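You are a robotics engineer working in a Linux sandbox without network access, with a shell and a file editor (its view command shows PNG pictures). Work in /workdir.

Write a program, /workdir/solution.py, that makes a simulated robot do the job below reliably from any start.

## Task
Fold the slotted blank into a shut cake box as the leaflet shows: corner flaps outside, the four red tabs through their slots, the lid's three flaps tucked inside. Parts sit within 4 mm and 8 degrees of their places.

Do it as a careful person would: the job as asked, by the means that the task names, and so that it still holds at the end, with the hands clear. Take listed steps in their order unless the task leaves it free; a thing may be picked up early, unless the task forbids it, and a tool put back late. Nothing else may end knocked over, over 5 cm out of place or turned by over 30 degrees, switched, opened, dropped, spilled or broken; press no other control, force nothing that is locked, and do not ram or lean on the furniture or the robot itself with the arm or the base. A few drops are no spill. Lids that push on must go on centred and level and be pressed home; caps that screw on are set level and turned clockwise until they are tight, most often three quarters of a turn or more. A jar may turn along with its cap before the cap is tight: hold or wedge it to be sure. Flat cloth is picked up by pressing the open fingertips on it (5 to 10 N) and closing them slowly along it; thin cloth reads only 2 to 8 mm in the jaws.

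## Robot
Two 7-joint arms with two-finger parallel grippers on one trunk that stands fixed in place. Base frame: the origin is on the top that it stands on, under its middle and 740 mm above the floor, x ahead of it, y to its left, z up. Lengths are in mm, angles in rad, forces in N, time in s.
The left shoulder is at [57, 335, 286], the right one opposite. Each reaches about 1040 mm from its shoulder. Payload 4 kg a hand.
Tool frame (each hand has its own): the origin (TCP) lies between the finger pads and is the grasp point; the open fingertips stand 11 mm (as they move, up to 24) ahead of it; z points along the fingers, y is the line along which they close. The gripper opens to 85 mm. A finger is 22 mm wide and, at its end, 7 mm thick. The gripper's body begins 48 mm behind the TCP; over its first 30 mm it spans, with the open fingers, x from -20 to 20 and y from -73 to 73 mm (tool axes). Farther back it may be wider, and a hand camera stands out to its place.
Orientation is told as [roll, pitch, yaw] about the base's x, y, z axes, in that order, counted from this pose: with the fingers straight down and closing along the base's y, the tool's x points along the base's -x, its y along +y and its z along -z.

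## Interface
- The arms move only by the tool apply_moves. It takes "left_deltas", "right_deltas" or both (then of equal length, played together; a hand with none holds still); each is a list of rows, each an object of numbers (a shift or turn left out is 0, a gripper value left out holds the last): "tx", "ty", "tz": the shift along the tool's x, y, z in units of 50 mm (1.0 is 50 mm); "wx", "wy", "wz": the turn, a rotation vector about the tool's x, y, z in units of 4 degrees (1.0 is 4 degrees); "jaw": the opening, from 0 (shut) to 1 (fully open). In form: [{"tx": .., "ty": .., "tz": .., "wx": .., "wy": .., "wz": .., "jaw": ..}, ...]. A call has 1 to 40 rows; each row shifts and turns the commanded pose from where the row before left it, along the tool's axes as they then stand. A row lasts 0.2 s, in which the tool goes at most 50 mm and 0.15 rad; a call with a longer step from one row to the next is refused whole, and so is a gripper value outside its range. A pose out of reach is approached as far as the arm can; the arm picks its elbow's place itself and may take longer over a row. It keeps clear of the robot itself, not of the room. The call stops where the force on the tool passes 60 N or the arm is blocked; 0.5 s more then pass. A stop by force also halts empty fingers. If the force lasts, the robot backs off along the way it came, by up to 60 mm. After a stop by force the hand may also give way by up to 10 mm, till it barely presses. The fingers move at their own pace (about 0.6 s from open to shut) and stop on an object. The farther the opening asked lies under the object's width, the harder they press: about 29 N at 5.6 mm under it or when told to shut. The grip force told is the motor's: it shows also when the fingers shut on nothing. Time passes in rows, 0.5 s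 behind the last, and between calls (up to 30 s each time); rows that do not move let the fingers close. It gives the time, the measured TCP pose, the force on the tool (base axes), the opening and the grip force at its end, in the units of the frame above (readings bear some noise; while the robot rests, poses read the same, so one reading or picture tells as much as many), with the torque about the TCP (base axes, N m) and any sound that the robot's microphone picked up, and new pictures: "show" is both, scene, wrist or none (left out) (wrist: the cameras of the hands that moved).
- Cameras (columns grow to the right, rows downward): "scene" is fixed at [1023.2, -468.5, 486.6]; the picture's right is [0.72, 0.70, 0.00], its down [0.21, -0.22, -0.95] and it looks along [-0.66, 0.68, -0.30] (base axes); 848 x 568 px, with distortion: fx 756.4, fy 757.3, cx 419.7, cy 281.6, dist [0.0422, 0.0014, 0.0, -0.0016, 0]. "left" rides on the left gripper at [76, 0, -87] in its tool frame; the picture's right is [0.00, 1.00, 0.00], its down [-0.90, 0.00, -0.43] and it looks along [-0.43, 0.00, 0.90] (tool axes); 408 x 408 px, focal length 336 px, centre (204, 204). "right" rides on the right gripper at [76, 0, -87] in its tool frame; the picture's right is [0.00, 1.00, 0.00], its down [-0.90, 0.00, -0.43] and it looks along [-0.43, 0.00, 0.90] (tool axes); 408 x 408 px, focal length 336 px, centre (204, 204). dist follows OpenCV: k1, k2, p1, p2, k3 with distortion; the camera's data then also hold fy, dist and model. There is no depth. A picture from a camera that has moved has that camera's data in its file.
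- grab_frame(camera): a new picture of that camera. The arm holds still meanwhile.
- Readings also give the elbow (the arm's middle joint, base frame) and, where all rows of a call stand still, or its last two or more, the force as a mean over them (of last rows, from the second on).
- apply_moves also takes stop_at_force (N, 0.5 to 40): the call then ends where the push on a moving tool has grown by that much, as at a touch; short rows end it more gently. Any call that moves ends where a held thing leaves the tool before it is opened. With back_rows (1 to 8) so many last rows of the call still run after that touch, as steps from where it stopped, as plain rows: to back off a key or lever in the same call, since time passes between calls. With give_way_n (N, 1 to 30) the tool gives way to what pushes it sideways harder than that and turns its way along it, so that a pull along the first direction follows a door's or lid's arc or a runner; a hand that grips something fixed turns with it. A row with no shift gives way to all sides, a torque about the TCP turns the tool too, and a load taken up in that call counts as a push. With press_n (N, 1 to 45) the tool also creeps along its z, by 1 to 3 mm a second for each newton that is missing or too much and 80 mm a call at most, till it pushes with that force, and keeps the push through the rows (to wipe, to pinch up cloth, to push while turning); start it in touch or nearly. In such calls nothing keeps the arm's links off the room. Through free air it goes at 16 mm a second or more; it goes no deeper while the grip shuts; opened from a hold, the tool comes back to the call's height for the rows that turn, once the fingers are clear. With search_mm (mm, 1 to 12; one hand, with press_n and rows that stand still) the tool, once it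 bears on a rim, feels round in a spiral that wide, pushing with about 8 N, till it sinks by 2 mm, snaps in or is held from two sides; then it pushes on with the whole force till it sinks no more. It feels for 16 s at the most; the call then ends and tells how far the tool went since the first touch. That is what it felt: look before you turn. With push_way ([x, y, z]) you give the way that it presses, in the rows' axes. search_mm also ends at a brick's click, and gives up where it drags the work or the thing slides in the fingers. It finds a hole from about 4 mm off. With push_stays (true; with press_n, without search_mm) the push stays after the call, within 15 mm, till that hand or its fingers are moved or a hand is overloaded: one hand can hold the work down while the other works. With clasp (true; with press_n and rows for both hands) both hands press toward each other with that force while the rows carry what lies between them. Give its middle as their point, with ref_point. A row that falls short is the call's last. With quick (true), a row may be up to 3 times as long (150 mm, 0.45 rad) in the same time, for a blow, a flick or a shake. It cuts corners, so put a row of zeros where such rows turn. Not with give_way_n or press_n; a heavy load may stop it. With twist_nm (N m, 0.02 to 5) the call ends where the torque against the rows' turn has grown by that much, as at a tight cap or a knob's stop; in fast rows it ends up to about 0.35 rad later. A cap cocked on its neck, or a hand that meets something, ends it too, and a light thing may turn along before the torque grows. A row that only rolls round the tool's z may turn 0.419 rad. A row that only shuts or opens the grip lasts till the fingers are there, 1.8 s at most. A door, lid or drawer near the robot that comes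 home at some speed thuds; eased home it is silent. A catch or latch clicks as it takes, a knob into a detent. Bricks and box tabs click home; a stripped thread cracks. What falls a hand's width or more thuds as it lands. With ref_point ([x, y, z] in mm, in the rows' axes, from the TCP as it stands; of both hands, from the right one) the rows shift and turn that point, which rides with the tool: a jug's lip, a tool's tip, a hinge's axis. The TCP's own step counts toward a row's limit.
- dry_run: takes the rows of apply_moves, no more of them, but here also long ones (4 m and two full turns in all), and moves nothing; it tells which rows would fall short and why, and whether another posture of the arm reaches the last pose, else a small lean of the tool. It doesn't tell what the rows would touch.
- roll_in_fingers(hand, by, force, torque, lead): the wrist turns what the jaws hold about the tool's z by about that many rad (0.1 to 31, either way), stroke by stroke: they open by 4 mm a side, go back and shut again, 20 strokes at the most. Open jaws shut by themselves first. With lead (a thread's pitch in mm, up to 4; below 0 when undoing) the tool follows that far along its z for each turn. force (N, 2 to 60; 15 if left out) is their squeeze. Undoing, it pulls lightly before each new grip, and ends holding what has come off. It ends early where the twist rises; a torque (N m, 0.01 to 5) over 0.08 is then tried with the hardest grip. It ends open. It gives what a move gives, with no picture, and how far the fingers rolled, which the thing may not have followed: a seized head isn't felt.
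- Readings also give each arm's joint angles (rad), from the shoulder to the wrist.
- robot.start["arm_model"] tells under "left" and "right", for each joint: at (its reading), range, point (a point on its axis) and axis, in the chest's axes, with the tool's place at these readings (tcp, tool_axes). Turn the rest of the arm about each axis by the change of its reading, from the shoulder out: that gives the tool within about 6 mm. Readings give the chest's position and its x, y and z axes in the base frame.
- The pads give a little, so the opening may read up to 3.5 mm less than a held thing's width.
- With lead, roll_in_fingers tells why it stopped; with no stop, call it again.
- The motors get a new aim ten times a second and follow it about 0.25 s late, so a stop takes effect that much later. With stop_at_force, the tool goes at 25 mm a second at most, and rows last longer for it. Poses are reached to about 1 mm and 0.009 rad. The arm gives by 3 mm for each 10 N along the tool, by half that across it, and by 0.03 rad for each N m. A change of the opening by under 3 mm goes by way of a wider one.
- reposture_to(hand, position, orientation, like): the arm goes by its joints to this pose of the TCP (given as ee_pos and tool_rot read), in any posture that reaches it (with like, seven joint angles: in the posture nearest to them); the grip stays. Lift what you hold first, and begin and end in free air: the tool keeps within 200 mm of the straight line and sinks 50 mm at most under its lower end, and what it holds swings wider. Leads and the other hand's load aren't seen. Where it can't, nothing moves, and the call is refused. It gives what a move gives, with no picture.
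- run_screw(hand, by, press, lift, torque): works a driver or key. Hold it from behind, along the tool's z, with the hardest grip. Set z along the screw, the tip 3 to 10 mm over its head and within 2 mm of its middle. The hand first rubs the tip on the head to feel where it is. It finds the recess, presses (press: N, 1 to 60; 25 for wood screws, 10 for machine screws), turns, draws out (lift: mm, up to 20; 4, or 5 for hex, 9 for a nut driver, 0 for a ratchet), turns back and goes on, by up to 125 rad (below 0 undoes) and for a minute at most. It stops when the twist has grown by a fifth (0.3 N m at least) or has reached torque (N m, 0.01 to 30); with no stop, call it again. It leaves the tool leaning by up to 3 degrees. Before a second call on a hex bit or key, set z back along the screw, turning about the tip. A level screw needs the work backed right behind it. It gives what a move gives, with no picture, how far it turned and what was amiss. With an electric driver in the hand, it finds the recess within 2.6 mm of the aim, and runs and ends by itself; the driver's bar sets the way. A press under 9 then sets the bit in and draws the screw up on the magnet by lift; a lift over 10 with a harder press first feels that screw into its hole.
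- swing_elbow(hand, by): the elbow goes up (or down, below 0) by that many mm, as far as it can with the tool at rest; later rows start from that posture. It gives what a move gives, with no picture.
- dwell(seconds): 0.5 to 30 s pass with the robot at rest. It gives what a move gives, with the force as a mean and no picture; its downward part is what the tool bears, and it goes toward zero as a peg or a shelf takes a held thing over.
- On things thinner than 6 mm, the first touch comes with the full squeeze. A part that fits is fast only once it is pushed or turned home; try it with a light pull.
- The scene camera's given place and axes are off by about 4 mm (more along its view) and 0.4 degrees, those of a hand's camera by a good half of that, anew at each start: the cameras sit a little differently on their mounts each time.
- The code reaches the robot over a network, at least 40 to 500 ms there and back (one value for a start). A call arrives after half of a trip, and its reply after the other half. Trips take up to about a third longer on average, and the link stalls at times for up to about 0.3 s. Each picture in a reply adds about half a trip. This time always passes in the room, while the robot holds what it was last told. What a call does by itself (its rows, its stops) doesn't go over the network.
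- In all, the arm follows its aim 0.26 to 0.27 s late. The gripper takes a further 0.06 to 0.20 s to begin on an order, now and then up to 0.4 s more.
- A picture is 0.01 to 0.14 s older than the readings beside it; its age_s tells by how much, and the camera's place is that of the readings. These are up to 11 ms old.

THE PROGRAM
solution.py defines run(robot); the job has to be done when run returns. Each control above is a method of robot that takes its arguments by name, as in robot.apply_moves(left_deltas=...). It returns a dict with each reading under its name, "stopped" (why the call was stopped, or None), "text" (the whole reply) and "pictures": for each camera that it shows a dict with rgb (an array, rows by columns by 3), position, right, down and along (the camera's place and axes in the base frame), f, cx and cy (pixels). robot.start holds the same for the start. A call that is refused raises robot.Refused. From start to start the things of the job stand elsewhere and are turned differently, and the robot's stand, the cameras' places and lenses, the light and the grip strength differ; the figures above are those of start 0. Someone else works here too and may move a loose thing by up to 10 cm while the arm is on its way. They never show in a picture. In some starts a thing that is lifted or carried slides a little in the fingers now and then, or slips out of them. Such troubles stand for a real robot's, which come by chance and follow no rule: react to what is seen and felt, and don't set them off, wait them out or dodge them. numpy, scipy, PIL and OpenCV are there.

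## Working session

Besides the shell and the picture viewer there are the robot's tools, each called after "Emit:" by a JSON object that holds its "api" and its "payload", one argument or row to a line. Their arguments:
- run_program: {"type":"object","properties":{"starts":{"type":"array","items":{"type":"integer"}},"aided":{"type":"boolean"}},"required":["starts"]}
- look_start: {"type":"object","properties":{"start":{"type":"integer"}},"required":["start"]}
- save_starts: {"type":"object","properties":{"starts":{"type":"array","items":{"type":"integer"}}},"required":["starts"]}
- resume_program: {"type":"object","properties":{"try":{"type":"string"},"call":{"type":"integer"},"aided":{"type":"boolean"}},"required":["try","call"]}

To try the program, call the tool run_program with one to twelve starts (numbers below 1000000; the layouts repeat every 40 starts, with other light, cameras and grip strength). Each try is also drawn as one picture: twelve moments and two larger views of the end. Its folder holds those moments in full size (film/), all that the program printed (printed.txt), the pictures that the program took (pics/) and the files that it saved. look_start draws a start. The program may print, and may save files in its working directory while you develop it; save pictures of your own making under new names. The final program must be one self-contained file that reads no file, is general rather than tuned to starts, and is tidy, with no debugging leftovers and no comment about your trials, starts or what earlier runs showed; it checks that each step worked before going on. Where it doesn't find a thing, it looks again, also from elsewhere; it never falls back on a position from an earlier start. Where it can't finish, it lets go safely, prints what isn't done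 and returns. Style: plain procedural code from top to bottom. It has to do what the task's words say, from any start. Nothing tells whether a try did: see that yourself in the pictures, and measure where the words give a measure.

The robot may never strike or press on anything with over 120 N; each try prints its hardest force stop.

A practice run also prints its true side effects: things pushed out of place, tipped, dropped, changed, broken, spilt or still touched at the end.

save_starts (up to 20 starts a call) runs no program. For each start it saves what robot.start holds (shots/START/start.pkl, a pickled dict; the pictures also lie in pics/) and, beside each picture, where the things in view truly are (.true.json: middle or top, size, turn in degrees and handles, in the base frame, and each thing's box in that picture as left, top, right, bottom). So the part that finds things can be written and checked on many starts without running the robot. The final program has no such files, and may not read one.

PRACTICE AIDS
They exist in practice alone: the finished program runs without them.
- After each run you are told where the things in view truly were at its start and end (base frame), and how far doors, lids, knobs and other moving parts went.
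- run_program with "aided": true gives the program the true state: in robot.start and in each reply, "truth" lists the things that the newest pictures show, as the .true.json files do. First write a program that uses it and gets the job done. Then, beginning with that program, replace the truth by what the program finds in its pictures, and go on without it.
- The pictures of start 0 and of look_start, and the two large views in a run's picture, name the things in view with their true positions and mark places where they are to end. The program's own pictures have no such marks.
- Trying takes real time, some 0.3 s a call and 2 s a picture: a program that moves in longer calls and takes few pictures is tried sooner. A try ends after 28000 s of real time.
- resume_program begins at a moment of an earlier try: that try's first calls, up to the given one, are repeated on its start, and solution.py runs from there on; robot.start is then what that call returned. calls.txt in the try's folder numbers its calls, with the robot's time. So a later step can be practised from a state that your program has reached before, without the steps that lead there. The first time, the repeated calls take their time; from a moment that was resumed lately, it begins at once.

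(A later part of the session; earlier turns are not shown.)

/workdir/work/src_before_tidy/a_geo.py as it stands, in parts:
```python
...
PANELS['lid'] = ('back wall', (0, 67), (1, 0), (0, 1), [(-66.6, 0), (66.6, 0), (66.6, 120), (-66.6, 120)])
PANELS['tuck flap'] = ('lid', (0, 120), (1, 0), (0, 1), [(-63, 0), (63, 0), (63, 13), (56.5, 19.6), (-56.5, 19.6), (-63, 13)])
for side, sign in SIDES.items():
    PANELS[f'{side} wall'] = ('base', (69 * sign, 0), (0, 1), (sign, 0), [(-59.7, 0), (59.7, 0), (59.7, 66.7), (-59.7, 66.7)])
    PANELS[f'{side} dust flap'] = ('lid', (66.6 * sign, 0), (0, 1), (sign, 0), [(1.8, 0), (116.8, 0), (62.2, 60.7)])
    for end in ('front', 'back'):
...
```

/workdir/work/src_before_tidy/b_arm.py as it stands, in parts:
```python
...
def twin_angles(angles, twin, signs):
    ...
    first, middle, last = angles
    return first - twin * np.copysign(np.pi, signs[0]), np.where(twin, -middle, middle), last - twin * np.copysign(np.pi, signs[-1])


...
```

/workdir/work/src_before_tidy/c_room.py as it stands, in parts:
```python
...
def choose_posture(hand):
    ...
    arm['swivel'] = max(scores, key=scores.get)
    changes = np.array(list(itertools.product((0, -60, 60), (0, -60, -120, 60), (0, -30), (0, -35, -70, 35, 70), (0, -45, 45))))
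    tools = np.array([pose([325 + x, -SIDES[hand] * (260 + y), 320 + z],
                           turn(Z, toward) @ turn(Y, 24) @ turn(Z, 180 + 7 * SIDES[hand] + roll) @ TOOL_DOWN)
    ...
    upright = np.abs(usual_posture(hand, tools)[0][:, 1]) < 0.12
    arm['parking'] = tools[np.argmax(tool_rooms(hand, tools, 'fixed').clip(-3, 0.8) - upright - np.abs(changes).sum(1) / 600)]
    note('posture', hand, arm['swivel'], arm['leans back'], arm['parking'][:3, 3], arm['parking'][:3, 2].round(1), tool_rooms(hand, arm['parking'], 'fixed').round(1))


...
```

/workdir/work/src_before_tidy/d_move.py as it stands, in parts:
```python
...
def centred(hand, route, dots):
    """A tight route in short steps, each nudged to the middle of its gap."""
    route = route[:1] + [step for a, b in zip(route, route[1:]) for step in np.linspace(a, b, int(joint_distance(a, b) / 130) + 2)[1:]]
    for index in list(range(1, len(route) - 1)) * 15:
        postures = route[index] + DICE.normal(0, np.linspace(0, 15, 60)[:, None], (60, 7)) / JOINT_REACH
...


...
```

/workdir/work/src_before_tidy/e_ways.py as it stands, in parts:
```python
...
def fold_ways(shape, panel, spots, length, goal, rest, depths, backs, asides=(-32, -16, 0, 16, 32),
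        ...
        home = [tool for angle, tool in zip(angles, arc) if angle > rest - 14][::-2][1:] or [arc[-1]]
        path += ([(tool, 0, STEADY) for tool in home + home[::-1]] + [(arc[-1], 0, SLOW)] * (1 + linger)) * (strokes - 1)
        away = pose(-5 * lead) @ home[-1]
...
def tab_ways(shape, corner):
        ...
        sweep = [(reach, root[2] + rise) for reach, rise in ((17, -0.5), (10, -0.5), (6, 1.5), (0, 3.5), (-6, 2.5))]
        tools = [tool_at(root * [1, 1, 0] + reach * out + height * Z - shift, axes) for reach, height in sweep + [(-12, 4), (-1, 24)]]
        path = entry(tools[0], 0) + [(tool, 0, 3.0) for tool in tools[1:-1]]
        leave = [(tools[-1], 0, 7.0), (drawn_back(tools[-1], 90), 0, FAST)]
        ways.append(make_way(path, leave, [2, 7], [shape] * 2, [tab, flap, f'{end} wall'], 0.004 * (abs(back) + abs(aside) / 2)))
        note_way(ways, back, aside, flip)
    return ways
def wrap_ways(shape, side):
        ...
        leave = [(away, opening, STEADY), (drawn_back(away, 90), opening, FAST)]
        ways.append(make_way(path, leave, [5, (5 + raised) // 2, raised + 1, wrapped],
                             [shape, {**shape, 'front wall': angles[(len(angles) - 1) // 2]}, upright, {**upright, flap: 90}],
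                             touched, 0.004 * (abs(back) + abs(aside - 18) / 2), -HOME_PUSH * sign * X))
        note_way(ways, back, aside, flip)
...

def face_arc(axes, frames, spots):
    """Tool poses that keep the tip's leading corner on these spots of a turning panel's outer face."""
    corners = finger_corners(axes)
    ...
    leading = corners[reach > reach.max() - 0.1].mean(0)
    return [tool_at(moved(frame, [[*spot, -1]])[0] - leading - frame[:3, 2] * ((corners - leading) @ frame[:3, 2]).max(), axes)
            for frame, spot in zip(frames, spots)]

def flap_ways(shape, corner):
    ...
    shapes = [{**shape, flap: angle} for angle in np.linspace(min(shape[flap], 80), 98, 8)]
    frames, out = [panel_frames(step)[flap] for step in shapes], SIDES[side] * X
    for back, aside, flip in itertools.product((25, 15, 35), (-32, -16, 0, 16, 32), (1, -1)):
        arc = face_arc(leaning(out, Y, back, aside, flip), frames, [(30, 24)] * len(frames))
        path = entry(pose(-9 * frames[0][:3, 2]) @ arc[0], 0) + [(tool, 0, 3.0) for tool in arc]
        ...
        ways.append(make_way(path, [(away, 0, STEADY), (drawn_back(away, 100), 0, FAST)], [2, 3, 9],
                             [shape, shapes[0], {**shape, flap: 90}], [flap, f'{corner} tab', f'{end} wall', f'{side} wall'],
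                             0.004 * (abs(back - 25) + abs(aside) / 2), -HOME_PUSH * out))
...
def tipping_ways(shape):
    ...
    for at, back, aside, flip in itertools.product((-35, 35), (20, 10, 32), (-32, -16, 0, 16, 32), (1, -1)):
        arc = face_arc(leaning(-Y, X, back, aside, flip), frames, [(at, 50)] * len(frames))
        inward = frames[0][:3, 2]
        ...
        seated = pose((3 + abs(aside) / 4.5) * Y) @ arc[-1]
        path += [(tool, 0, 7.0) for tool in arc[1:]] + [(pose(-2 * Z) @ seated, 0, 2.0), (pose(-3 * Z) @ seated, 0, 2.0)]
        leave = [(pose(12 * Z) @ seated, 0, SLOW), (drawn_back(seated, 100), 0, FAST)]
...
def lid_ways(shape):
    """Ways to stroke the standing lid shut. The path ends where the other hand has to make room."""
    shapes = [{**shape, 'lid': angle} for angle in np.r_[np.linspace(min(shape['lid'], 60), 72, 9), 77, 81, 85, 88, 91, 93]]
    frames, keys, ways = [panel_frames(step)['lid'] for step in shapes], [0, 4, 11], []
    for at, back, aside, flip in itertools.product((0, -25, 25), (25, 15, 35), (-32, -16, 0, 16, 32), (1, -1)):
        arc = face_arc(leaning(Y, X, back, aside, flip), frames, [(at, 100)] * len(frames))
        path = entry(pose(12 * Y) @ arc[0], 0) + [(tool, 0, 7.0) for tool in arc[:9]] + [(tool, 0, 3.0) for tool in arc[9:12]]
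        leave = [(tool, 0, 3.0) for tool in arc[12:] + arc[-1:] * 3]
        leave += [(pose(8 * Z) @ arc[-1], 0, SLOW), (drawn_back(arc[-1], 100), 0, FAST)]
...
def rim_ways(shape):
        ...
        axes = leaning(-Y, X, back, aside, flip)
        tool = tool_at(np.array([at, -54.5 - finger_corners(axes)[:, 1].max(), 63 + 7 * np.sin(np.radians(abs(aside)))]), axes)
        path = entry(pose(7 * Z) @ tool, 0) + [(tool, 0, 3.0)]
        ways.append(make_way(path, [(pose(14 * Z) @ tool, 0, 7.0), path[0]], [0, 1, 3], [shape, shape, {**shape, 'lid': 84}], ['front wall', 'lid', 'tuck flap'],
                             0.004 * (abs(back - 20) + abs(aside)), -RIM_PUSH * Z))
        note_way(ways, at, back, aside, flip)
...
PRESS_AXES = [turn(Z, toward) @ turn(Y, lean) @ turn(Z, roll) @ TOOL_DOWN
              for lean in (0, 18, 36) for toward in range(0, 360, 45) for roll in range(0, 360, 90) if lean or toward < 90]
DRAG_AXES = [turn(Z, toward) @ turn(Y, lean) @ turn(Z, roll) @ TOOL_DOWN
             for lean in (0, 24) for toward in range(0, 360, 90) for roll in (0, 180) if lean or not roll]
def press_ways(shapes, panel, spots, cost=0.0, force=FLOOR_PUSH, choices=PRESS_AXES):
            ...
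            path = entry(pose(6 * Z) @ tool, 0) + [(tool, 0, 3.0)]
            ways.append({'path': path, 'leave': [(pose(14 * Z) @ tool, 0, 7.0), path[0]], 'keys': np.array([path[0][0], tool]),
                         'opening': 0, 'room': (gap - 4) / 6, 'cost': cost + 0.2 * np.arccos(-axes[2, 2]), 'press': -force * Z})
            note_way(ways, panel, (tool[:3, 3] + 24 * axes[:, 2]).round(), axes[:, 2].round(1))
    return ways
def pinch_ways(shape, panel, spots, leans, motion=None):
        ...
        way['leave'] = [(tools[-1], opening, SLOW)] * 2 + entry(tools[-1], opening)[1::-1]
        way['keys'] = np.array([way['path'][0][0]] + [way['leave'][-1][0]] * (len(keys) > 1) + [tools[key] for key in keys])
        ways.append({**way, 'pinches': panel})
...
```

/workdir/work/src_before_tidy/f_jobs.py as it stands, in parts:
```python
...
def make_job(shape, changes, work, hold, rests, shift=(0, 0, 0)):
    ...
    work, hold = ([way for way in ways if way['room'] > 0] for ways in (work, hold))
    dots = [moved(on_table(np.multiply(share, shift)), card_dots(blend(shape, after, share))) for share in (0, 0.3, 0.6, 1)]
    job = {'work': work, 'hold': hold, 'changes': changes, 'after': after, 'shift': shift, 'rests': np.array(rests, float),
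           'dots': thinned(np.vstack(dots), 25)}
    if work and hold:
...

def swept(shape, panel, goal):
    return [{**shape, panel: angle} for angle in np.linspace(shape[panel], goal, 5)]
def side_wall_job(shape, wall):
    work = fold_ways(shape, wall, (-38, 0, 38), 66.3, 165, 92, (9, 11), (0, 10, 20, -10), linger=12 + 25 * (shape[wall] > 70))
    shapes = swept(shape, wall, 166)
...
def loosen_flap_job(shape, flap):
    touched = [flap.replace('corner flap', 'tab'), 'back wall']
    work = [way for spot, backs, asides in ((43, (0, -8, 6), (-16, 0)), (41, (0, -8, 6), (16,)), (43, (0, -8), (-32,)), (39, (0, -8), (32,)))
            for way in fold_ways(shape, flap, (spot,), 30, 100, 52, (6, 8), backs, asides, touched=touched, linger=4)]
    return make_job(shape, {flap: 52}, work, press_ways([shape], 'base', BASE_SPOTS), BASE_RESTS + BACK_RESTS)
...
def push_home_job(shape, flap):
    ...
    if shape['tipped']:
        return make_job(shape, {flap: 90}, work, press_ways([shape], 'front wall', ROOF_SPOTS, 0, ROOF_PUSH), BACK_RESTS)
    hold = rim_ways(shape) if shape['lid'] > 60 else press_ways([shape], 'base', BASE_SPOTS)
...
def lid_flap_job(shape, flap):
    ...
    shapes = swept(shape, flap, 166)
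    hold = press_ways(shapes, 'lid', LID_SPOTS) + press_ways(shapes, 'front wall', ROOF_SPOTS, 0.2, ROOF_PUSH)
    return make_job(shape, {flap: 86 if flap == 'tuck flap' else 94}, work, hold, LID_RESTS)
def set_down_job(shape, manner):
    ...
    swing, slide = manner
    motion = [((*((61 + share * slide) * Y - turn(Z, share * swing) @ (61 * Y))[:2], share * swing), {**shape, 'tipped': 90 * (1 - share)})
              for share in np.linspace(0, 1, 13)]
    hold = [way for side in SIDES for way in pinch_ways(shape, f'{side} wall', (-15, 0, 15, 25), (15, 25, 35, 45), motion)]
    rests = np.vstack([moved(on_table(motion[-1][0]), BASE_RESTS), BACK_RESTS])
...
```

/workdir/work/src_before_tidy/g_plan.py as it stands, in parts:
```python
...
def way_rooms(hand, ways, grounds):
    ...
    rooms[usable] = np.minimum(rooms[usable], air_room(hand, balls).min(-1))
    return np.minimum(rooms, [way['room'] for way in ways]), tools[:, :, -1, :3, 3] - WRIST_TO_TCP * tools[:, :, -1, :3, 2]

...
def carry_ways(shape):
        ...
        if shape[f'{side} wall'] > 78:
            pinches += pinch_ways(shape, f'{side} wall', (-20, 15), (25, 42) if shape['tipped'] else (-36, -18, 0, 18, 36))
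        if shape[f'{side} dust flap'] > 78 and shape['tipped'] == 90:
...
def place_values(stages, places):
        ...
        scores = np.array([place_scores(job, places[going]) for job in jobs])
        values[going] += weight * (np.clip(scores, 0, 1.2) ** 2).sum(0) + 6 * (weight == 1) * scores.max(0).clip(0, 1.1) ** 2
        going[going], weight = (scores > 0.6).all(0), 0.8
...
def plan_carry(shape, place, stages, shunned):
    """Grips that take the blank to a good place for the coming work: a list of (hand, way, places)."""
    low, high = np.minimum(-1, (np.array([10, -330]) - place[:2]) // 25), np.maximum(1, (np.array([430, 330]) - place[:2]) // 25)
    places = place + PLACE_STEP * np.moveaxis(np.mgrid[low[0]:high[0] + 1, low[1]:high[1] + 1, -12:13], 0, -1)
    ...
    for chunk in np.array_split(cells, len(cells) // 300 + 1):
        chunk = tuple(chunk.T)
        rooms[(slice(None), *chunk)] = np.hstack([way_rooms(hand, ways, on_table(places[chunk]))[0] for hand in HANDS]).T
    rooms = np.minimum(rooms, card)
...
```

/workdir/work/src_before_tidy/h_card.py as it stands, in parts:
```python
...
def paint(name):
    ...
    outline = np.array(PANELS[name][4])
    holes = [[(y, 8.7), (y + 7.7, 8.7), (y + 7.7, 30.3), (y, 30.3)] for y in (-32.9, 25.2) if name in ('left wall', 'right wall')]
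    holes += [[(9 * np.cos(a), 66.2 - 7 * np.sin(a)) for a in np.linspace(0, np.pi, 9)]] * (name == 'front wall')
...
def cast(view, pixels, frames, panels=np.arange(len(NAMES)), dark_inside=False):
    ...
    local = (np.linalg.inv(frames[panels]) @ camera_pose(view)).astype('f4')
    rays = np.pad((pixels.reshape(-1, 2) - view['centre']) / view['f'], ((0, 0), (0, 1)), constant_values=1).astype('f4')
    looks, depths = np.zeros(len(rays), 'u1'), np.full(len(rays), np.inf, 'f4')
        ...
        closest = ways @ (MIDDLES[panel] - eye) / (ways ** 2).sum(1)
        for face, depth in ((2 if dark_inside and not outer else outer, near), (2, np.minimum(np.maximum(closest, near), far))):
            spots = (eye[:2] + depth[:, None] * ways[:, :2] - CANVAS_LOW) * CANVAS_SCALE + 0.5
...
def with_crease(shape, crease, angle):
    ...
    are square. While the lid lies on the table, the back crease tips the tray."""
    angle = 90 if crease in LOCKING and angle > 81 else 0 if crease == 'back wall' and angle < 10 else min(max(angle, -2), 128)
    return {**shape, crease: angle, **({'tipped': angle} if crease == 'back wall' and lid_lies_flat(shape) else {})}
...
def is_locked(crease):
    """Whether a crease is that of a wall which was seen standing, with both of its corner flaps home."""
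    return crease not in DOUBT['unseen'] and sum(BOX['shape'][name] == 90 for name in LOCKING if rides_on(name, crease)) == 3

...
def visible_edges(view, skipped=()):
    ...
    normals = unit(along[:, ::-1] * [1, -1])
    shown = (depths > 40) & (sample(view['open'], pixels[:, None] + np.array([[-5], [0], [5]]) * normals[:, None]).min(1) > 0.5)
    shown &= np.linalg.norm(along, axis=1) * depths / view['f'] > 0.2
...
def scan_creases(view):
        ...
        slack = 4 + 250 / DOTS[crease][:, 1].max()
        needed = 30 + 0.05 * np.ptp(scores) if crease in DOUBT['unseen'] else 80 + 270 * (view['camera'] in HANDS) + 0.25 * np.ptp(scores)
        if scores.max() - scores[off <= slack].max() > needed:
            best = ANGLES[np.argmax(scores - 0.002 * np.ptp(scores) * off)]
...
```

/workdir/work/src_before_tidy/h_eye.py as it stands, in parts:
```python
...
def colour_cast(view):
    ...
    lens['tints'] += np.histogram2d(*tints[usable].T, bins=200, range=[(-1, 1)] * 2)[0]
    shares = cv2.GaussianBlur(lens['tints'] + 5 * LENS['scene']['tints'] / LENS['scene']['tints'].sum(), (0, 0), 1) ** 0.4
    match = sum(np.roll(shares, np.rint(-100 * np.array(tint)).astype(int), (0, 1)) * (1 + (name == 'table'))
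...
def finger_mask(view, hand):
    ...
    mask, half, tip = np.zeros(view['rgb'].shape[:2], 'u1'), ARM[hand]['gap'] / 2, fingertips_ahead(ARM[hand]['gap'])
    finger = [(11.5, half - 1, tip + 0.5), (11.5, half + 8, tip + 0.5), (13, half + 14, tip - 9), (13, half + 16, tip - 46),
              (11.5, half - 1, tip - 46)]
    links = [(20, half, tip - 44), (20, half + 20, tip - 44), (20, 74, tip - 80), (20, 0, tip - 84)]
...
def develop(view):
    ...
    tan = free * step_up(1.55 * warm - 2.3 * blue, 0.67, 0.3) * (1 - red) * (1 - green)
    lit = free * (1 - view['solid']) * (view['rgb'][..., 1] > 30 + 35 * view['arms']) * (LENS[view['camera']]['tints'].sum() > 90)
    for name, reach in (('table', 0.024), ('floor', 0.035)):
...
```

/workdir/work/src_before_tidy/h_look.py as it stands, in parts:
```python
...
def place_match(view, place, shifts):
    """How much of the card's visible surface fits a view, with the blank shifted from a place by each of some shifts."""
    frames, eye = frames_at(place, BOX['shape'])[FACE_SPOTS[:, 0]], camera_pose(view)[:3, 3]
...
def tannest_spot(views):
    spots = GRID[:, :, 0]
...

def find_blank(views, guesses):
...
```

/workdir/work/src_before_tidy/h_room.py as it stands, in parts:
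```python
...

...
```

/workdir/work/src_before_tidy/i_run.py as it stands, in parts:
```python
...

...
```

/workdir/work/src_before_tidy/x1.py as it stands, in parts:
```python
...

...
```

```bash
cd /workdir/src; cat > /tmp/tidy.py <<'EOF'
import sys; sys.path.insert(0,'.')
from ed import sub
R=[
('a_geo.py',"""PANELS['tuck flap'] = ('lid', (0, 120), (1, 0), (0, 1), [(-63, 0),""","""PANELS['tuck flap'] = ('lid', (0, 120), (1, 0), (0, 1),
                       [(-63, 0),"""),
('a_geo.py',"""(0, 1), (sign, 0), [(-59.7, 0), (59.7, 0),""","""(0, 1), (sign, 0),
                              [(-59.7, 0), (59.7, 0),"""),
('b_arm.py',"""    return first - twin * np.copysign(np.pi, signs[0]), np.where(twin, -middle, middle), last - twin * np.copysign(np.pi, signs[-1])""",
"""    return (first - twin * np.copysign(np.pi, signs[0]), np.where(twin, -middle, middle),
            last - twin * np.copysign(np.pi, signs[-1]))"""),
('c_room.py',"""    changes = np.array(list(itertools.product((0, -60, 60), (0, -60, -120, 60), (0, -30), (0, -35, -70, 35, 70), (0, -45, 45))))""",
"""    changes = np.array(list(itertools.product((0, -60, 60), (0, -60, -120, 60), (0, -30),
                                              (0, -35, -70, 35, 70), (0, -45, 45))))"""),
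('c_room.py',"""    arm['parking'] = tools[np.argmax(tool_rooms(hand, tools, 'fixed').clip(-3, 0.8) - upright - np.abs(changes).sum(1) / 600)]""",
"""    rooms = tool_rooms(hand, tools, 'fixed').clip(-3, 0.8)
    arm['parking'] = tools[np.argmax(rooms - upright - np.abs(changes).sum(1) / 600)]"""),
('d_move.py',"""    route = route[:1] + [step for a, b in zip(route, route[1:]) for step in np.linspace""","""    route = route[:1] + [step for a, b in zip(route, route[1:])
                         for step in np.linspace"""),
('e_ways.py',"""        path += ([(tool, 0, STEADY) for tool in home + home[::-1]] + [(arc[-1], 0, SLOW)] * (1 + linger)) * (strokes - 1)""",
"""        again = [(tool, 0, STEADY) for tool in home + home[::-1]] + [(arc[-1], 0, SLOW)] * (1 + linger)
        path += again * (strokes - 1)"""),
('e_ways.py',"""        tools = [tool_at(root * [1, 1, 0] + reach * out + height * Z - shift, axes) for reach, height in""","""        tools = [tool_at(root * [1, 1, 0] + reach * out + height * Z - shift, axes)
                 for reach, height in"""),
('e_ways.py',"""[tab, flap, f'{end} wall'], 0.004 * (abs(back) + abs(aside) / 2)))""","""[tab, flap, f'{end} wall'],
                             0.004 * (abs(back) + abs(aside) / 2)))"""),
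('e_ways.py',"""        ways.append(make_way(path, leave, [5, (5 + raised) // 2, raised + 1, wrapped],
                             [shape, {**shape, 'front wall': angles[(len(angles) - 1) // 2]}, upright, {**upright, flap: 90}],
                             touched, 0.004""","""        shapes = [shape, {**shape, 'front wall': angles[(len(angles) - 1) // 2]}, upright, {**upright, flap: 90}]
        ways.append(make_way(path, leave, [5, (5 + raised) // 2, raised + 1, wrapped], shapes, touched,
                             0.004"""),
('e_ways.py',"""    return [tool_at(moved(frame, [[*spot, -1]])[0] - leading - frame[:3, 2] * ((corners - leading) @ frame[:3, 2]).max(), axes)
            for frame, spot in zip(frames, spots)]""","""    juts = [frame[:3, 2] * ((corners - leading) @ frame[:3, 2]).max() for frame in frames]
    return [tool_at(moved(frame, [[*spot, -1]])[0] - leading - jut, axes) for frame, jut in zip(frames, juts)]"""),
('e_ways.py','''def face_arc(axes, frames, spots):
    """Tool poses that keep the tip's leading corner on these spots of a turning panel's outer face."""''','''def face_arc(axes, frames, spot):
    """Tool poses that keep the tip's leading corner on a spot of a turning panel's outer face."""'''),
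('e_ways.py',"[(30, 24)] * len(frames))","(30, 24))"),
('e_ways.py',"[(at, 50)] * len(frames))","(at, 50))"),
('e_ways.py',"[(at, 100)] * len(frames))","(at, 100))"),
('e_ways.py',"""    frames, out = [panel_frames(step)[flap] for step in shapes], SIDES[side] * X
""","""    frames, out = [panel_frames(step)[flap] for step in shapes], SIDES[side] * X
    touched = [flap, f'{corner} tab', f'{end} wall', f'{side} wall']
"""),
('e_ways.py',"""{**shape, flap: 90}], [flap, f'{corner} tab', f'{end} wall', f'{side} wall'],""","""{**shape, flap: 90}], touched,"""),
('e_ways.py',"""        path += [(tool, 0, 7.0) for tool in arc[1:]] + [(pose(-2 * Z) @ seated, 0, 2.0), (pose(-3 * Z) @ seated, 0, 2.0)]""",
"""        path += [(tool, 0, 7.0) for tool in arc[1:]] + [(pose(-depth * Z) @ seated, 0, 2.0) for depth in (2, 3)]"""),
('e_ways.py',"""    shapes = [{**shape, 'lid': angle} for angle in np.r_[np.linspace(min(shape['lid'], 60), 72, 9), 77, 81, 85, 88, 91, 93]]""",
"""    angles = np.r_[np.linspace(min(shape['lid'], 60), 72, 9), 77, 81, 85, 88, 91, 93]
    shapes = [{**shape, 'lid': angle} for angle in angles]"""),
('e_ways.py',"""[(tool, 0, 7.0) for tool in arc[:9]] + [(tool, 0, 3.0) for tool in arc[9:12]]""","""[(tool, 0, 7.0) for tool in arc[:9]]
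        path += [(tool, 0, 3.0) for tool in arc[9:12]]"""),
('e_ways.py',"""        tool = tool_at(np.array([at, -54.5 - finger_corners(axes)[:, 1].max(), 63 + 7 * np.sin(np.radians(abs(aside)))]), axes)""",
"""        tip = np.array([at, -54.5 - finger_corners(axes)[:, 1].max(), 63 + 7 * np.sin(np.radians(abs(aside)))])
        tool = tool_at(tip, axes)"""),
('e_ways.py',"""[0, 1, 3], [shape, shape, {**shape, 'lid': 84}], ['front wall', 'lid', 'tuck flap'],""","""[0, 1, 3],
                             [shape, shape, {**shape, 'lid': 84}], ['front wall', 'lid', 'tuck flap'],"""),
('e_ways.py',"""              for lean in (0, 18, 36) for toward in range(0, 360, 45) for roll in range(0, 360, 90) if lean or toward < 90]""",
"""              for lean in (0, 18, 36) for toward in range(0, 360, 45) for roll in range(0, 360, 90)
              if lean or toward < 90]"""),
('e_ways.py',"""            ways.append({'path': path, 'leave': [(pose(14 * Z) @ tool, 0, 7.0), path[0]], 'keys': np.array([path[0][0], tool]),
                         'opening': 0, 'room': (gap - 4) / 6, 'cost': cost + 0.2 * np.arccos(-axes[2, 2]), 'press': -force * Z})""",
"""            ways.append({'path': path, 'leave': [(pose(14 * Z) @ tool, 0, 7.0), path[0]],
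                         'keys': np.array([path[0][0], tool]), 'opening': 0, 'room': (gap - 4) / 6,
                         'cost': cost + 0.2 * np.arccos(-axes[2, 2]), 'press': -force * Z})"""),
('e_ways.py',"""        way['keys'] = np.array([way['path'][0][0]] + [way['leave'][-1][0]] * (len(keys) > 1) + [tools[key] for key in keys])""",
"""        in_the_air = [way['path'][0][0]] + [way['leave'][-1][0]] * (len(keys) > 1)
        way['keys'] = np.array(in_the_air + [tools[key] for key in keys])"""),
('f_jobs.py',"""card_dots(blend(shape, after, share))) for share in (0, 0.3, 0.6, 1)]""","""card_dots(blend(shape, after, share)))
            for share in (0, 0.3, 0.6, 1)]"""),
('f_jobs.py',"""'shift': shift, 'rests': np.array(rests, float),
           'dots'""","""'shift': shift,
           'rests': np.array(rests, float), 'dots'"""),
('f_jobs.py',"""    work = fold_ways(shape, wall, (-38, 0, 38), 66.3, 165, 92, (9, 11), (0, 10, 20, -10), linger=12 + 25 * (shape[wall] > 70))""",
"""    linger = 12 + 25 * (shape[wall] > 70)
    work = fold_ways(shape, wall, (-38, 0, 38), 66.3, 165, 92, (9, 11), (0, 10, 20, -10), linger=linger)"""),
('f_jobs.py',"""    work = [way for spot, backs, asides in ((43, (0, -8, 6), (-16, 0)), (41, (0, -8, 6), (16,)), (43, (0, -8), (-32,)), (39, (0, -8), (32,)))
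""","""    manners = (43, (0, -8, 6), (-16, 0)), (41, (0, -8, 6), (16,)), (43, (0, -8), (-32,)), (39, (0, -8), (32,))
    work = [way for spot, backs, asides in manners
"""),
('f_jobs.py',"""def swept(shape""","""def roof_holds(shapes, cost=0.0):
    return press_ways(shapes, 'front wall', ROOF_SPOTS, cost, ROOF_PUSH)


def swept(shape"""),
('f_jobs.py',"press_ways([shape], 'front wall', ROOF_SPOTS, 0, ROOF_PUSH)","roof_holds([shape])",0),
('f_jobs.py',"press_ways(shapes, 'front wall', ROOF_SPOTS, 0.2, ROOF_PUSH)","roof_holds(shapes, 0.2)"),
('f_jobs.py',"""share * swing), {**shape, 'tipped': 90 * (1 - share)})
              for share in np.linspace(0, 1, 13)]""","""share * swing),
               {**shape, 'tipped': 90 * (1 - share)}) for share in np.linspace(0, 1, 13)]"""),
('f_jobs.py',"""    hold = [way for side in SIDES for way in pinch_ways(shape, f'{side} wall', (-15, 0, 15, 25), (15, 25, 35, 45), motion)]""",
"""    hold = [way for wall in SIDE_WALLS for way in pinch_ways(shape, wall, (-15, 0, 15, 25), (15, 25, 35, 45), motion)]"""),
('g_plan.py',"""    return np.minimum(rooms, [way['room'] for way in ways]), tools[:, :, -1, :3, 3] - WRIST_TO_TCP * tools[:, :, -1, :3, 2]""",
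"""    wrists = tools[:, :, -1, :3, 3] - WRIST_TO_TCP * tools[:, :, -1, :3, 2]
    return np.minimum(rooms, [way['room'] for way in ways]), wrists"""),
('g_plan.py',"""            pinches += pinch_ways(shape, f'{side} wall', (-20, 15), (25, 42) if shape['tipped'] else (-36, -18, 0, 18, 36))""",
"""            leans = (25, 42) if shape['tipped'] else (-36, -18, 0, 18, 36)
            pinches += pinch_ways(shape, f'{side} wall', (-20, 15), leans)"""),
('g_plan.py',"""        values[going] += weight * (np.clip(scores, 0, 1.2) ** 2).sum(0) + 6 * (weight == 1) * scores.max(0).clip(0, 1.1) ** 2""",
"""        at_once = 6 * (weight == 1) * scores.max(0).clip(0, 1.1) ** 2
        values[going] += weight * (np.clip(scores, 0, 1.2) ** 2).sum(0) + at_once"""),
('g_plan.py',"""    low, high = np.minimum(-1, (np.array([10, -330]) - place[:2]) // 25), np.maximum(1, (np.array([430, 330]) - place[:2]) // 25)""",
"""    low = np.minimum(-1, (np.array([10, -330]) - place[:2]) // 25)
    high = np.maximum(1, (np.array([430, 330]) - place[:2]) // 25)"""),
('g_plan.py',"""        chunk = tuple(chunk.T)
        rooms[(slice(None), *chunk)] = np.hstack([way_rooms(hand, ways, on_table(places[chunk]))[0] for hand in HANDS]).T""",
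"""        grounds = on_table(places[tuple(chunk.T)])
        rooms[(slice(None), *chunk.T)] = np.hstack([way_rooms(hand, ways, grounds)[0] for hand in HANDS]).T"""),
('h_card.py',"""for y in (-32.9, 25.2) if name in ('left wall', 'right wall')]""","""for y in (-32.9, 25.2) if name in SIDE_WALLS]"""),
('h_card.py',"""    rays = np.pad((pixels.reshape(-1, 2) - view['centre']) / view['f'], ((0, 0), (0, 1)), constant_values=1).astype('f4')""",
"""    rays = (pixels.reshape(-1, 2) - view['centre']) / view['f']
    rays = np.pad(rays, ((0, 0), (0, 1)), constant_values=1).astype('f4')"""),
('h_card.py',"""        for face, depth in ((2 if dark_inside and not outer else outer, near), (2, np.minimum(np.maximum(closest, near), far))):""",
"""        within = np.minimum(np.maximum(closest, near), far)
        for face, depth in ((2 if dark_inside and not outer else outer, near), (2, within)):"""),
('h_card.py',"""    angle = 90 if crease in LOCKING and angle > 81 else 0 if crease == 'back wall' and angle < 10 else min(max(angle, -2), 128)""",
"""    if crease in LOCKING and angle > 81:
        angle = 90
    elif crease == 'back wall' and angle < 10:
        angle = 0
    angle = min(max(angle, -2), 128)"""),
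('h_card.py',"""    return crease not in DOUBT['unseen'] and sum(BOX['shape'][name] == 90 for name in LOCKING if rides_on(name, crease)) == 3""",
"""    square = sum(BOX['shape'][name] == 90 for name in LOCKING if rides_on(name, crease))
    return crease not in DOUBT['unseen'] and square == 3"""),
('h_card.py',"""    shown = (depths > 40) & (sample(view['open'], pixels[:, None] + np.array([[-5], [0], [5]]) * normals[:, None]).min(1) > 0.5)""",
"""    either_side = pixels[:, None] + np.array([[-5], [0], [5]]) * normals[:, None]
    shown = (depths > 40) & (sample(view['open'], either_side).min(1) > 0.5)"""),
('h_card.py',"""        needed = 30 + 0.05 * np.ptp(scores) if crease in DOUBT['unseen'] else 80 + 270 * (view['camera'] in HANDS) + 0.25 * np.ptp(scores)
        if scores.max() - scores[off <= slack].max() > needed:""","""        least, share = (30, 0.05) if crease in DOUBT['unseen'] else (350 if view['camera'] in HANDS else 80, 0.25)
        if scores.max() - scores[off <= slack].max() > least + share * np.ptp(scores):"""),
('h_eye.py',"""    shares = cv2.GaussianBlur(lens['tints'] + 5 * LENS['scene']['tints'] / LENS['scene']['tints'].sum(), (0, 0), 1) ** 0.4""",
"""    counts = lens['tints'] + 5 * LENS['scene']['tints'] / LENS['scene']['tints'].sum()
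    shares = cv2.GaussianBlur(counts, (0, 0), 1) ** 0.4"""),
('h_eye.py',"""(13, half + 14, tip - 9), (13, half + 16, tip - 46),
              (11.5, half - 1, tip - 46)]""","""(13, half + 14, tip - 9),
              (13, half + 16, tip - 46), (11.5, half - 1, tip - 46)]"""),
('h_eye.py',"""    lit = free * (1 - view['solid']) * (view['rgb'][..., 1] > 30 + 35 * view['arms']) * (LENS[view['camera']]['tints'].sum() > 90)""",
"""    cast_known = LENS[view['camera']]['tints'].sum() > 90
    lit = free * (1 - view['solid']) * (view['rgb'][..., 1] > 30 + 35 * view['arms']) * cast_known"""),
('h_look.py',"with the blank shifted from a place by each of some shifts.","with the blank at each of some shifts from a place."),
('h_look.py',"""    tan = sum(sample(view['looks'], project(view, spots)[0])[..., TAN] for view in views).clip(0, 1) * (ROOM['table'][..., 0] > 0)""",
"""    tan = sum(sample(view['looks'], project(view, spots)[0])[..., TAN] for view in views).clip(0, 1)
    tan *= ROOM['table'][..., 0] > 0"""),
('h_look.py',"""    errors, covariance, found = np.concatenate([LENS[camera]['error'] for camera in CAMERAS]), DOUBT['covariance'].copy(), []""",
"""    errors = np.concatenate([LENS[camera]['error'] for camera in CAMERAS])
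    covariance, found = DOUBT['covariance'].copy(), []"""),
('h_look.py',"""'f': 336, 'centre': 204, 'open': np.ones((330, 408), 'f4')}""","""'f': 336, 'centre': 204,
                    'open': np.ones((330, 408), 'f4')}"""),
('h_room.py',"""def in_walls(local, margin=0):""","def in_walls(local):"),
('h_room.py',"""    x, ahead, under = local[..., 0] + margin, TABLE_HALF[1] - local[..., 1] - margin, SHELF_HEIGHT - local[..., 2] - margin""",
"""    x, ahead, under = local[..., 0], TABLE_HALF[1] - local[..., 1], SHELF_HEIGHT - local[..., 2]"""),
('h_room.py',"""    top, beside, colours = np.zeros(plane.shape[:2], 'f4'), np.zeros(plane.shape[:2], 'f4'), np.zeros((*plane.shape[:2], 4))""",
"""    (top, beside), colours = np.zeros((2, *plane.shape[:2]), 'f4'), np.zeros((*plane.shape[:2], 4))"""),
('h_room.py',"""        clear |= (cast(view, pixels, frames_at(BOX['place'], BOX['shape']))[0] > 0) & (view['looks'][..., NOTHING] < 0.5)""",
"""        expected = cast(view, pixels, frames_at(BOX['place'], BOX['shape']))[0]
        clear |= (expected > 0) & (view['looks'][..., NOTHING] < 0.5)"""),
('h_room.py',"""        filled &= cKDTree(moved(on_table(BOX['place']), card_dots(BOX['shape']))).query(cells, distance_upper_bound=30)[0] > 14""",
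"""        card = cKDTree(moved(on_table(BOX['place']), card_dots(BOX['shape'])))
        filled &= card.query(cells, distance_upper_bound=30)[0] > 14"""),
('i_run.py',"""    if way['press'] is not None and not press(robot, hand, arm['ground'][:3, :3] @ way['press'], idle) and way['press'][2]:
        raise RuntimeError(f'the {hand} hand found nothing to press on')""","""    if way['press'] is not None:
        bears = press(robot, hand, arm['ground'][:3, :3] @ way['press'], idle)
        if way['press'][2] and not bears:
            raise RuntimeError(f'the {hand} hand found nothing to press on')"""),
('i_run.py',"""        BOX['pushed home'].update({name: BOX['time'] for name in job['changes'] if 'corner' in name and plan['work']['press'] is not None})""",
"""        if plan['work']['press'] is not None:
            BOX['pushed home'].update({name: BOX['time'] for name in job['changes'] if 'corner' in name})"""),
('i_run.py',"""    return [flap for flap, time in BOX['pushed home'].items() if BOX['time'] - time > TAB_HOLDS_S], sorted(BOX['leaning'])""",
"""    tired = [flap for flap, time in BOX['pushed home'].items() if BOX['time'] - time > TAB_HOLDS_S]
    return tired, sorted(BOX['leaning'])"""),
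]
for r in R: sub(*r)
EOF
grep -n "in_walls(" *.py | grep -v "^h_room" ; (python t25.py 046_start57 > /tmp/before.txt 2>&1; cat /tmp/before.txt); python /tmp/tidy.py; awk 'length>120 && !/^ *note/ {print FILENAME":"FNR":"$0}' a_geo.py b_arm.py c_room.py d_move.py e_ways.py f_jobs.py g_plan.py h_*.py i_run.py; python t25.py 046_start57
```

```text
dev_log.py:51:    im[in_walls(local[:, :, 10])], im[gap_to_stand(GRID[:, :, 5]) < 0] = 60, (255, 0, 255)
t25.py:29:    set_room(in_walls(local),filled,table);set_parking();return place_of(np.linalg.inv(T))
t_eye.py:27:    h=(DBG['things']*(GRID[...,2]+10)).max(2);im=np.dstack([(ROOM['table'][...,0]>0)*90+0*h,h*.9,h*.9]).astype('u1');im[in_walls(DBG['local'][:,:,10])]=(60,60,60);im[(gap_to_stand(GRID[:,:,5])<0)]=(255,0,255)
046_start57 [211.  85. 121.]  carries 4 W1.0 W0.9 t1.1 t1.0 t1.0 > (311,235,-14|5s) t1.5 o1.4 o1.3 F1.4 > (211,110,-59|6s) F1.4 B1.3 > (161,310,-59|6s) B1.4 D1.1 D1.1 D1.1 > (186,60,-29|3s) S1.3 L1.4 41s
046_start57 [211.  85. 121.]  carries 4 W1.0 W0.9 t1.1 t1.0 t1.0 > (311,235,-14|5s) t1.5 o1.4 o1.3 F1.4 > (211,110,-59|6s) F1.4 B1.3 > (161,310,-59|5s) B1.4 D1.1 D1.1 D1.1 > (186,60,-29|3s) S1.3 L1.4 38s
```

```bash
cd /workdir; ls runs | tail -50 | tr '\n' ' '; cd src; python mk.py; cat dev_log.py; df -h /workdir | tail -1
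```

```text
035_start9 036_start0 036_start33 036_start9 037_start0 037_start1 037_start28 037_start33 037_start9 038_start33 039_start1 039_start10 039_start14 039_start28 039_start5 039_start9 040_start9 041_start14 042_start11 042_start12 042_start13 042_start14 042_start2 042_start28 042_start3 042_start36 042_start4 042_start6 042_start7 042_start8 043_start3 044_start3 045_start42 045_start43 045_start47 045_start48 045_start53 045_start76 046_start44 046_start49 046_start54 046_start55 046_start57 046_start83 047_start61 047_start62 047_start65 047_start70 047_start74 047_start78 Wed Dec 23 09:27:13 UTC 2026
2331 lines


# ---------------------------------------------------------------- DEV logging and resuming
import base64, pickle, zlib, time, traceback
from scipy.optimize import least_squares
np.set_printoptions(suppress=True, precision=2, linewidth=200)
DEV = {'calls': 0, 'time': 0, 'saved': -1, 'log': open('log.txt', 'w'), 'true': None, 'now': {}, 'maps': 0, 'legs': 0, 't0': time.time()}
KEEP = {}
PIVOT = {'left wall': 0, 'right wall': 0, 'front wall': 0, 'back wall': 0, 'lid': 0, 'tuck flap': 0}
PIVOT.update({n: 33.9 for n in PANELS if 'corner' in n})


def note(*words, loud=None):
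    line = '%3d %4.0f ' % (DEV['calls'], DEV['time']) + ' '.join(map(str, words))
    DEV['log'].write(line + '\n'); DEV['log'].flush()
    if loud:
        print(line)


def brief(name):
    return ''.join(w[0] for w in name.split())


def angles(shape):
    return ' '.join('%s%.0f' % (brief(n), a) for n, a in shape.items())


def note_heard(reply):
    for hand in HANDS:
        if np.linalg.norm(reply[hand + '_wrist_force']) > 33: note('      FORCE', hand, reply[hand + '_wrist_force'])
    for line in reply['text'].split('\n'):
        if 'heard' in line: note('   ', line)


def note_error(snag):
    if not isinstance(snag, RuntimeError): note('Error', traceback.format_exc()[-900:], loud=True)


def note_way(ways, *name):
    ways[-1]['name'] = name


def note_fit(view, fitting, agree, clash):
    DEV['fit'] = '%d/%d clash %.2f' % (fitting.sum(), len(fitting), clash / max(agree, 1))


def note_room(local, things, views):
    DEV['maps'] += 1
    h = (things * (GRID[..., 2] + 10)).max(2)
    im = np.dstack([(np.abs(local[:, :, 0, :2]) < TABLE_HALF).all(-1) * 90, h * .9, h * .9]).astype('u1')
    im[in_walls(local[:, :, 10])], im[gap_to_stand(GRID[:, :, 5]) < 0] = 60, (255, 0, 255)
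    if BOX['place'] is not None:
        for x, y, _ in np.rint((moved(on_table(BOX['place']), card_dots(BOX['shape'])) - GRID_LOW) / CELL).astype(int): im[x, y] = (0, 140, 255)
    cv2.imwrite('map%d.png' % DEV['maps'], cv2.resize(im[::-1, ::-1], None, fx=3, fy=3, interpolation=0))
    note('room', len(views), 'views, origin in table frame', local[35, 80, 0].round(), 'yaw %.0f' % np.degrees(np.arctan2(*(local[36, 80, 0] - local[35, 80, 0])[1::-1])))


def note_leg(hand, joints, reply):
    note_heard(reply)
    off = np.abs(ARM[hand]['joints'] - joints).max()
    if off > 0.1 or reply['stopped']: note('      leg', hand, 'off %.2f' % off, (ARM[hand]['joints'] - joints).round(2), reply['stopped'])


def note_route(hand, route, postures):
    if len(postures) > 3: note('      route', hand, len(route), len(postures))


def from_truth(truth):
    seen = {t['name'][16:] or 'box': t for t in truth if 'sturdy' in t['name']}
    DEV['now'].update({n: t['now'] for n, t in seen.items() if 'now' in t})
    shape = {**BOX['shape'], **DEV['now']}
    names = [n for n in seen if n in PIVOT]
    def miss(p):
        frames = panel_frames({**shape, 'tipped': p[3]})
        spots = [moved(on_table(p[:3]) @ frames[n], [[PIVOT[n], 0, 0]])[0] - seen[n]['pivot'] for n in names]
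        if 'box' in seen:
            spots.append(moved(on_table(p[:3]) @ frames['base'], [[0, 0, 0]])[0] - seen['box']['centre'])
        return np.r_[np.ravel(spots), 0.001 * (p - first)]
    if DEV['true'] is None and 'box' in seen:
        DEV['true'] = np.array([*seen['box']['centre'][:2], seen['box']['yaw'], BOX['shape']['tipped']]) if not RESUME else np.r_[BOX['place'], BOX['shape']['tipped']]
    if DEV['true'] is not None and len(names) > 2:
        first = DEV['true']
        DEV['true'] = least_squares(miss, first).x


class Counted:
    def __init__(self, robot):
        self.robot, self.start, self.Refused = robot, robot.start, robot.Refused
        DEV['reply'] = robot.start

    def __getattr__(self, name):
        def call(*a, **k):
            DEV['calls'] += 1
            reply = getattr(self.robot, name)(*a, **k)
            DEV['time'] = reply.get('time', DEV['time'])
            DEV['reply'] = reply
            return reply
        return call


def checkpoint(robot):
    if DEV['saved'] != DEV['calls']:
        DEV['saved'], KEEP['bare'] = DEV['calls'], ROOM['bare']
        state = {name: globals()[name] for name in ('ARM', 'BOX', 'KEEP', 'LENS', 'DOUBT')}
        open('state_%03d.z' % DEV['calls'], 'wb').write(zlib.compress(pickle.dumps(state)))
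        note('STATE', BOX['place'].round(), angles(BOX['shape']), 'real %.0f' % (time.time() - DEV['t0']))
        if DEV['now']: note(' TRUE', DEV['true'].round(), angles({n: DEV['now'][n] for n in FLAT if n in DEV['now']}))


plain = {name: globals()[name] for name in ('run', 'wake_up', 'set_room', 'take_view', 'observe')}


def take_view(picture, camera):
    if 'truth' in DEV['reply']: from_truth(DEV['reply']['truth'])
    shot = dict(camera=camera, picture={**picture, 'rgb': cv2.imencode('.png', picture['rgb'])[1].tobytes()}, place=BOX['place'], shape=dict(BOX['shape']),
                true=DEV['true'], now=dict(DEV['now']), call=DEV['calls'], kind=traceback.extract_stack()[-3].name,
                arms={h: {k: v for k, v in ARM[h].items() if k != 'way'} for h in HANDS},
                errors={c: LENS[c]['error'] for c in CAMERAS}, doubt=DOUBT)
    pickle.dump(shot, open('shot_%03d_%s.pkl' % (DEV['calls'], camera), 'wb'))
    return plain['take_view'](picture, camera)


def observe(view, scan):
    before, ok = BOX['place'], plain['observe'](view, scan)
    words = [traceback.extract_stack()[-2].name, view['camera'], 'ok' if ok else 'MISFIT', DEV['fit'], 'shift', (BOX['place'] - before).round(1)]
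    if DEV['true'] is not None:
        error = BOX['place'] - DEV['true'][:3]
        error[2] = wrap(error[2])
        words += ['err', error.round(1), angles({n: BOX['shape'][n] - a for n, a in DEV['now'].items() if abs(BOX['shape'][n] - a) > 3 + 3 * ('tab' in n)})]
    note('    see', *words, *(['unseen', *map(brief, DOUBT['unseen'])] * bool(DOUBT['unseen'])))
    return ok


def set_room(walls, things, table):
    KEEP['room'] = (np.packbits(walls), np.packbits(things), table)
    plain['set_room'](walls, things, table)


def restore(state):
    for name, value in pickle.loads(zlib.decompress(state)).items():
        globals()[name].update(value)
    ROOM['bare'] = KEEP['bare']
    set_room(*[np.unpackbits(bits)[:GRID_SIZE.prod()].reshape(GRID_SIZE).astype(bool) for bits in KEEP['room'][:2]], KEEP['room'][2])
    set_parking()


def wake_up(robot):
    if not RESUME:
        return plain['wake_up'](robot)
    DEV['calls'] = DEV['saved'] = RESUME[0]
    restore(base64.b64decode(RESUME[1]))


def run(robot):
    try:
        plain['run'](Counted(robot))
    except Exception:
        note(traceback.format_exc()[-1500:], loud=True)
    if BOX['place'] is not None: note('end', angles(BOX['shape']), loud=True)
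/dev/vda        252G  5.0G   77G   7% /
```

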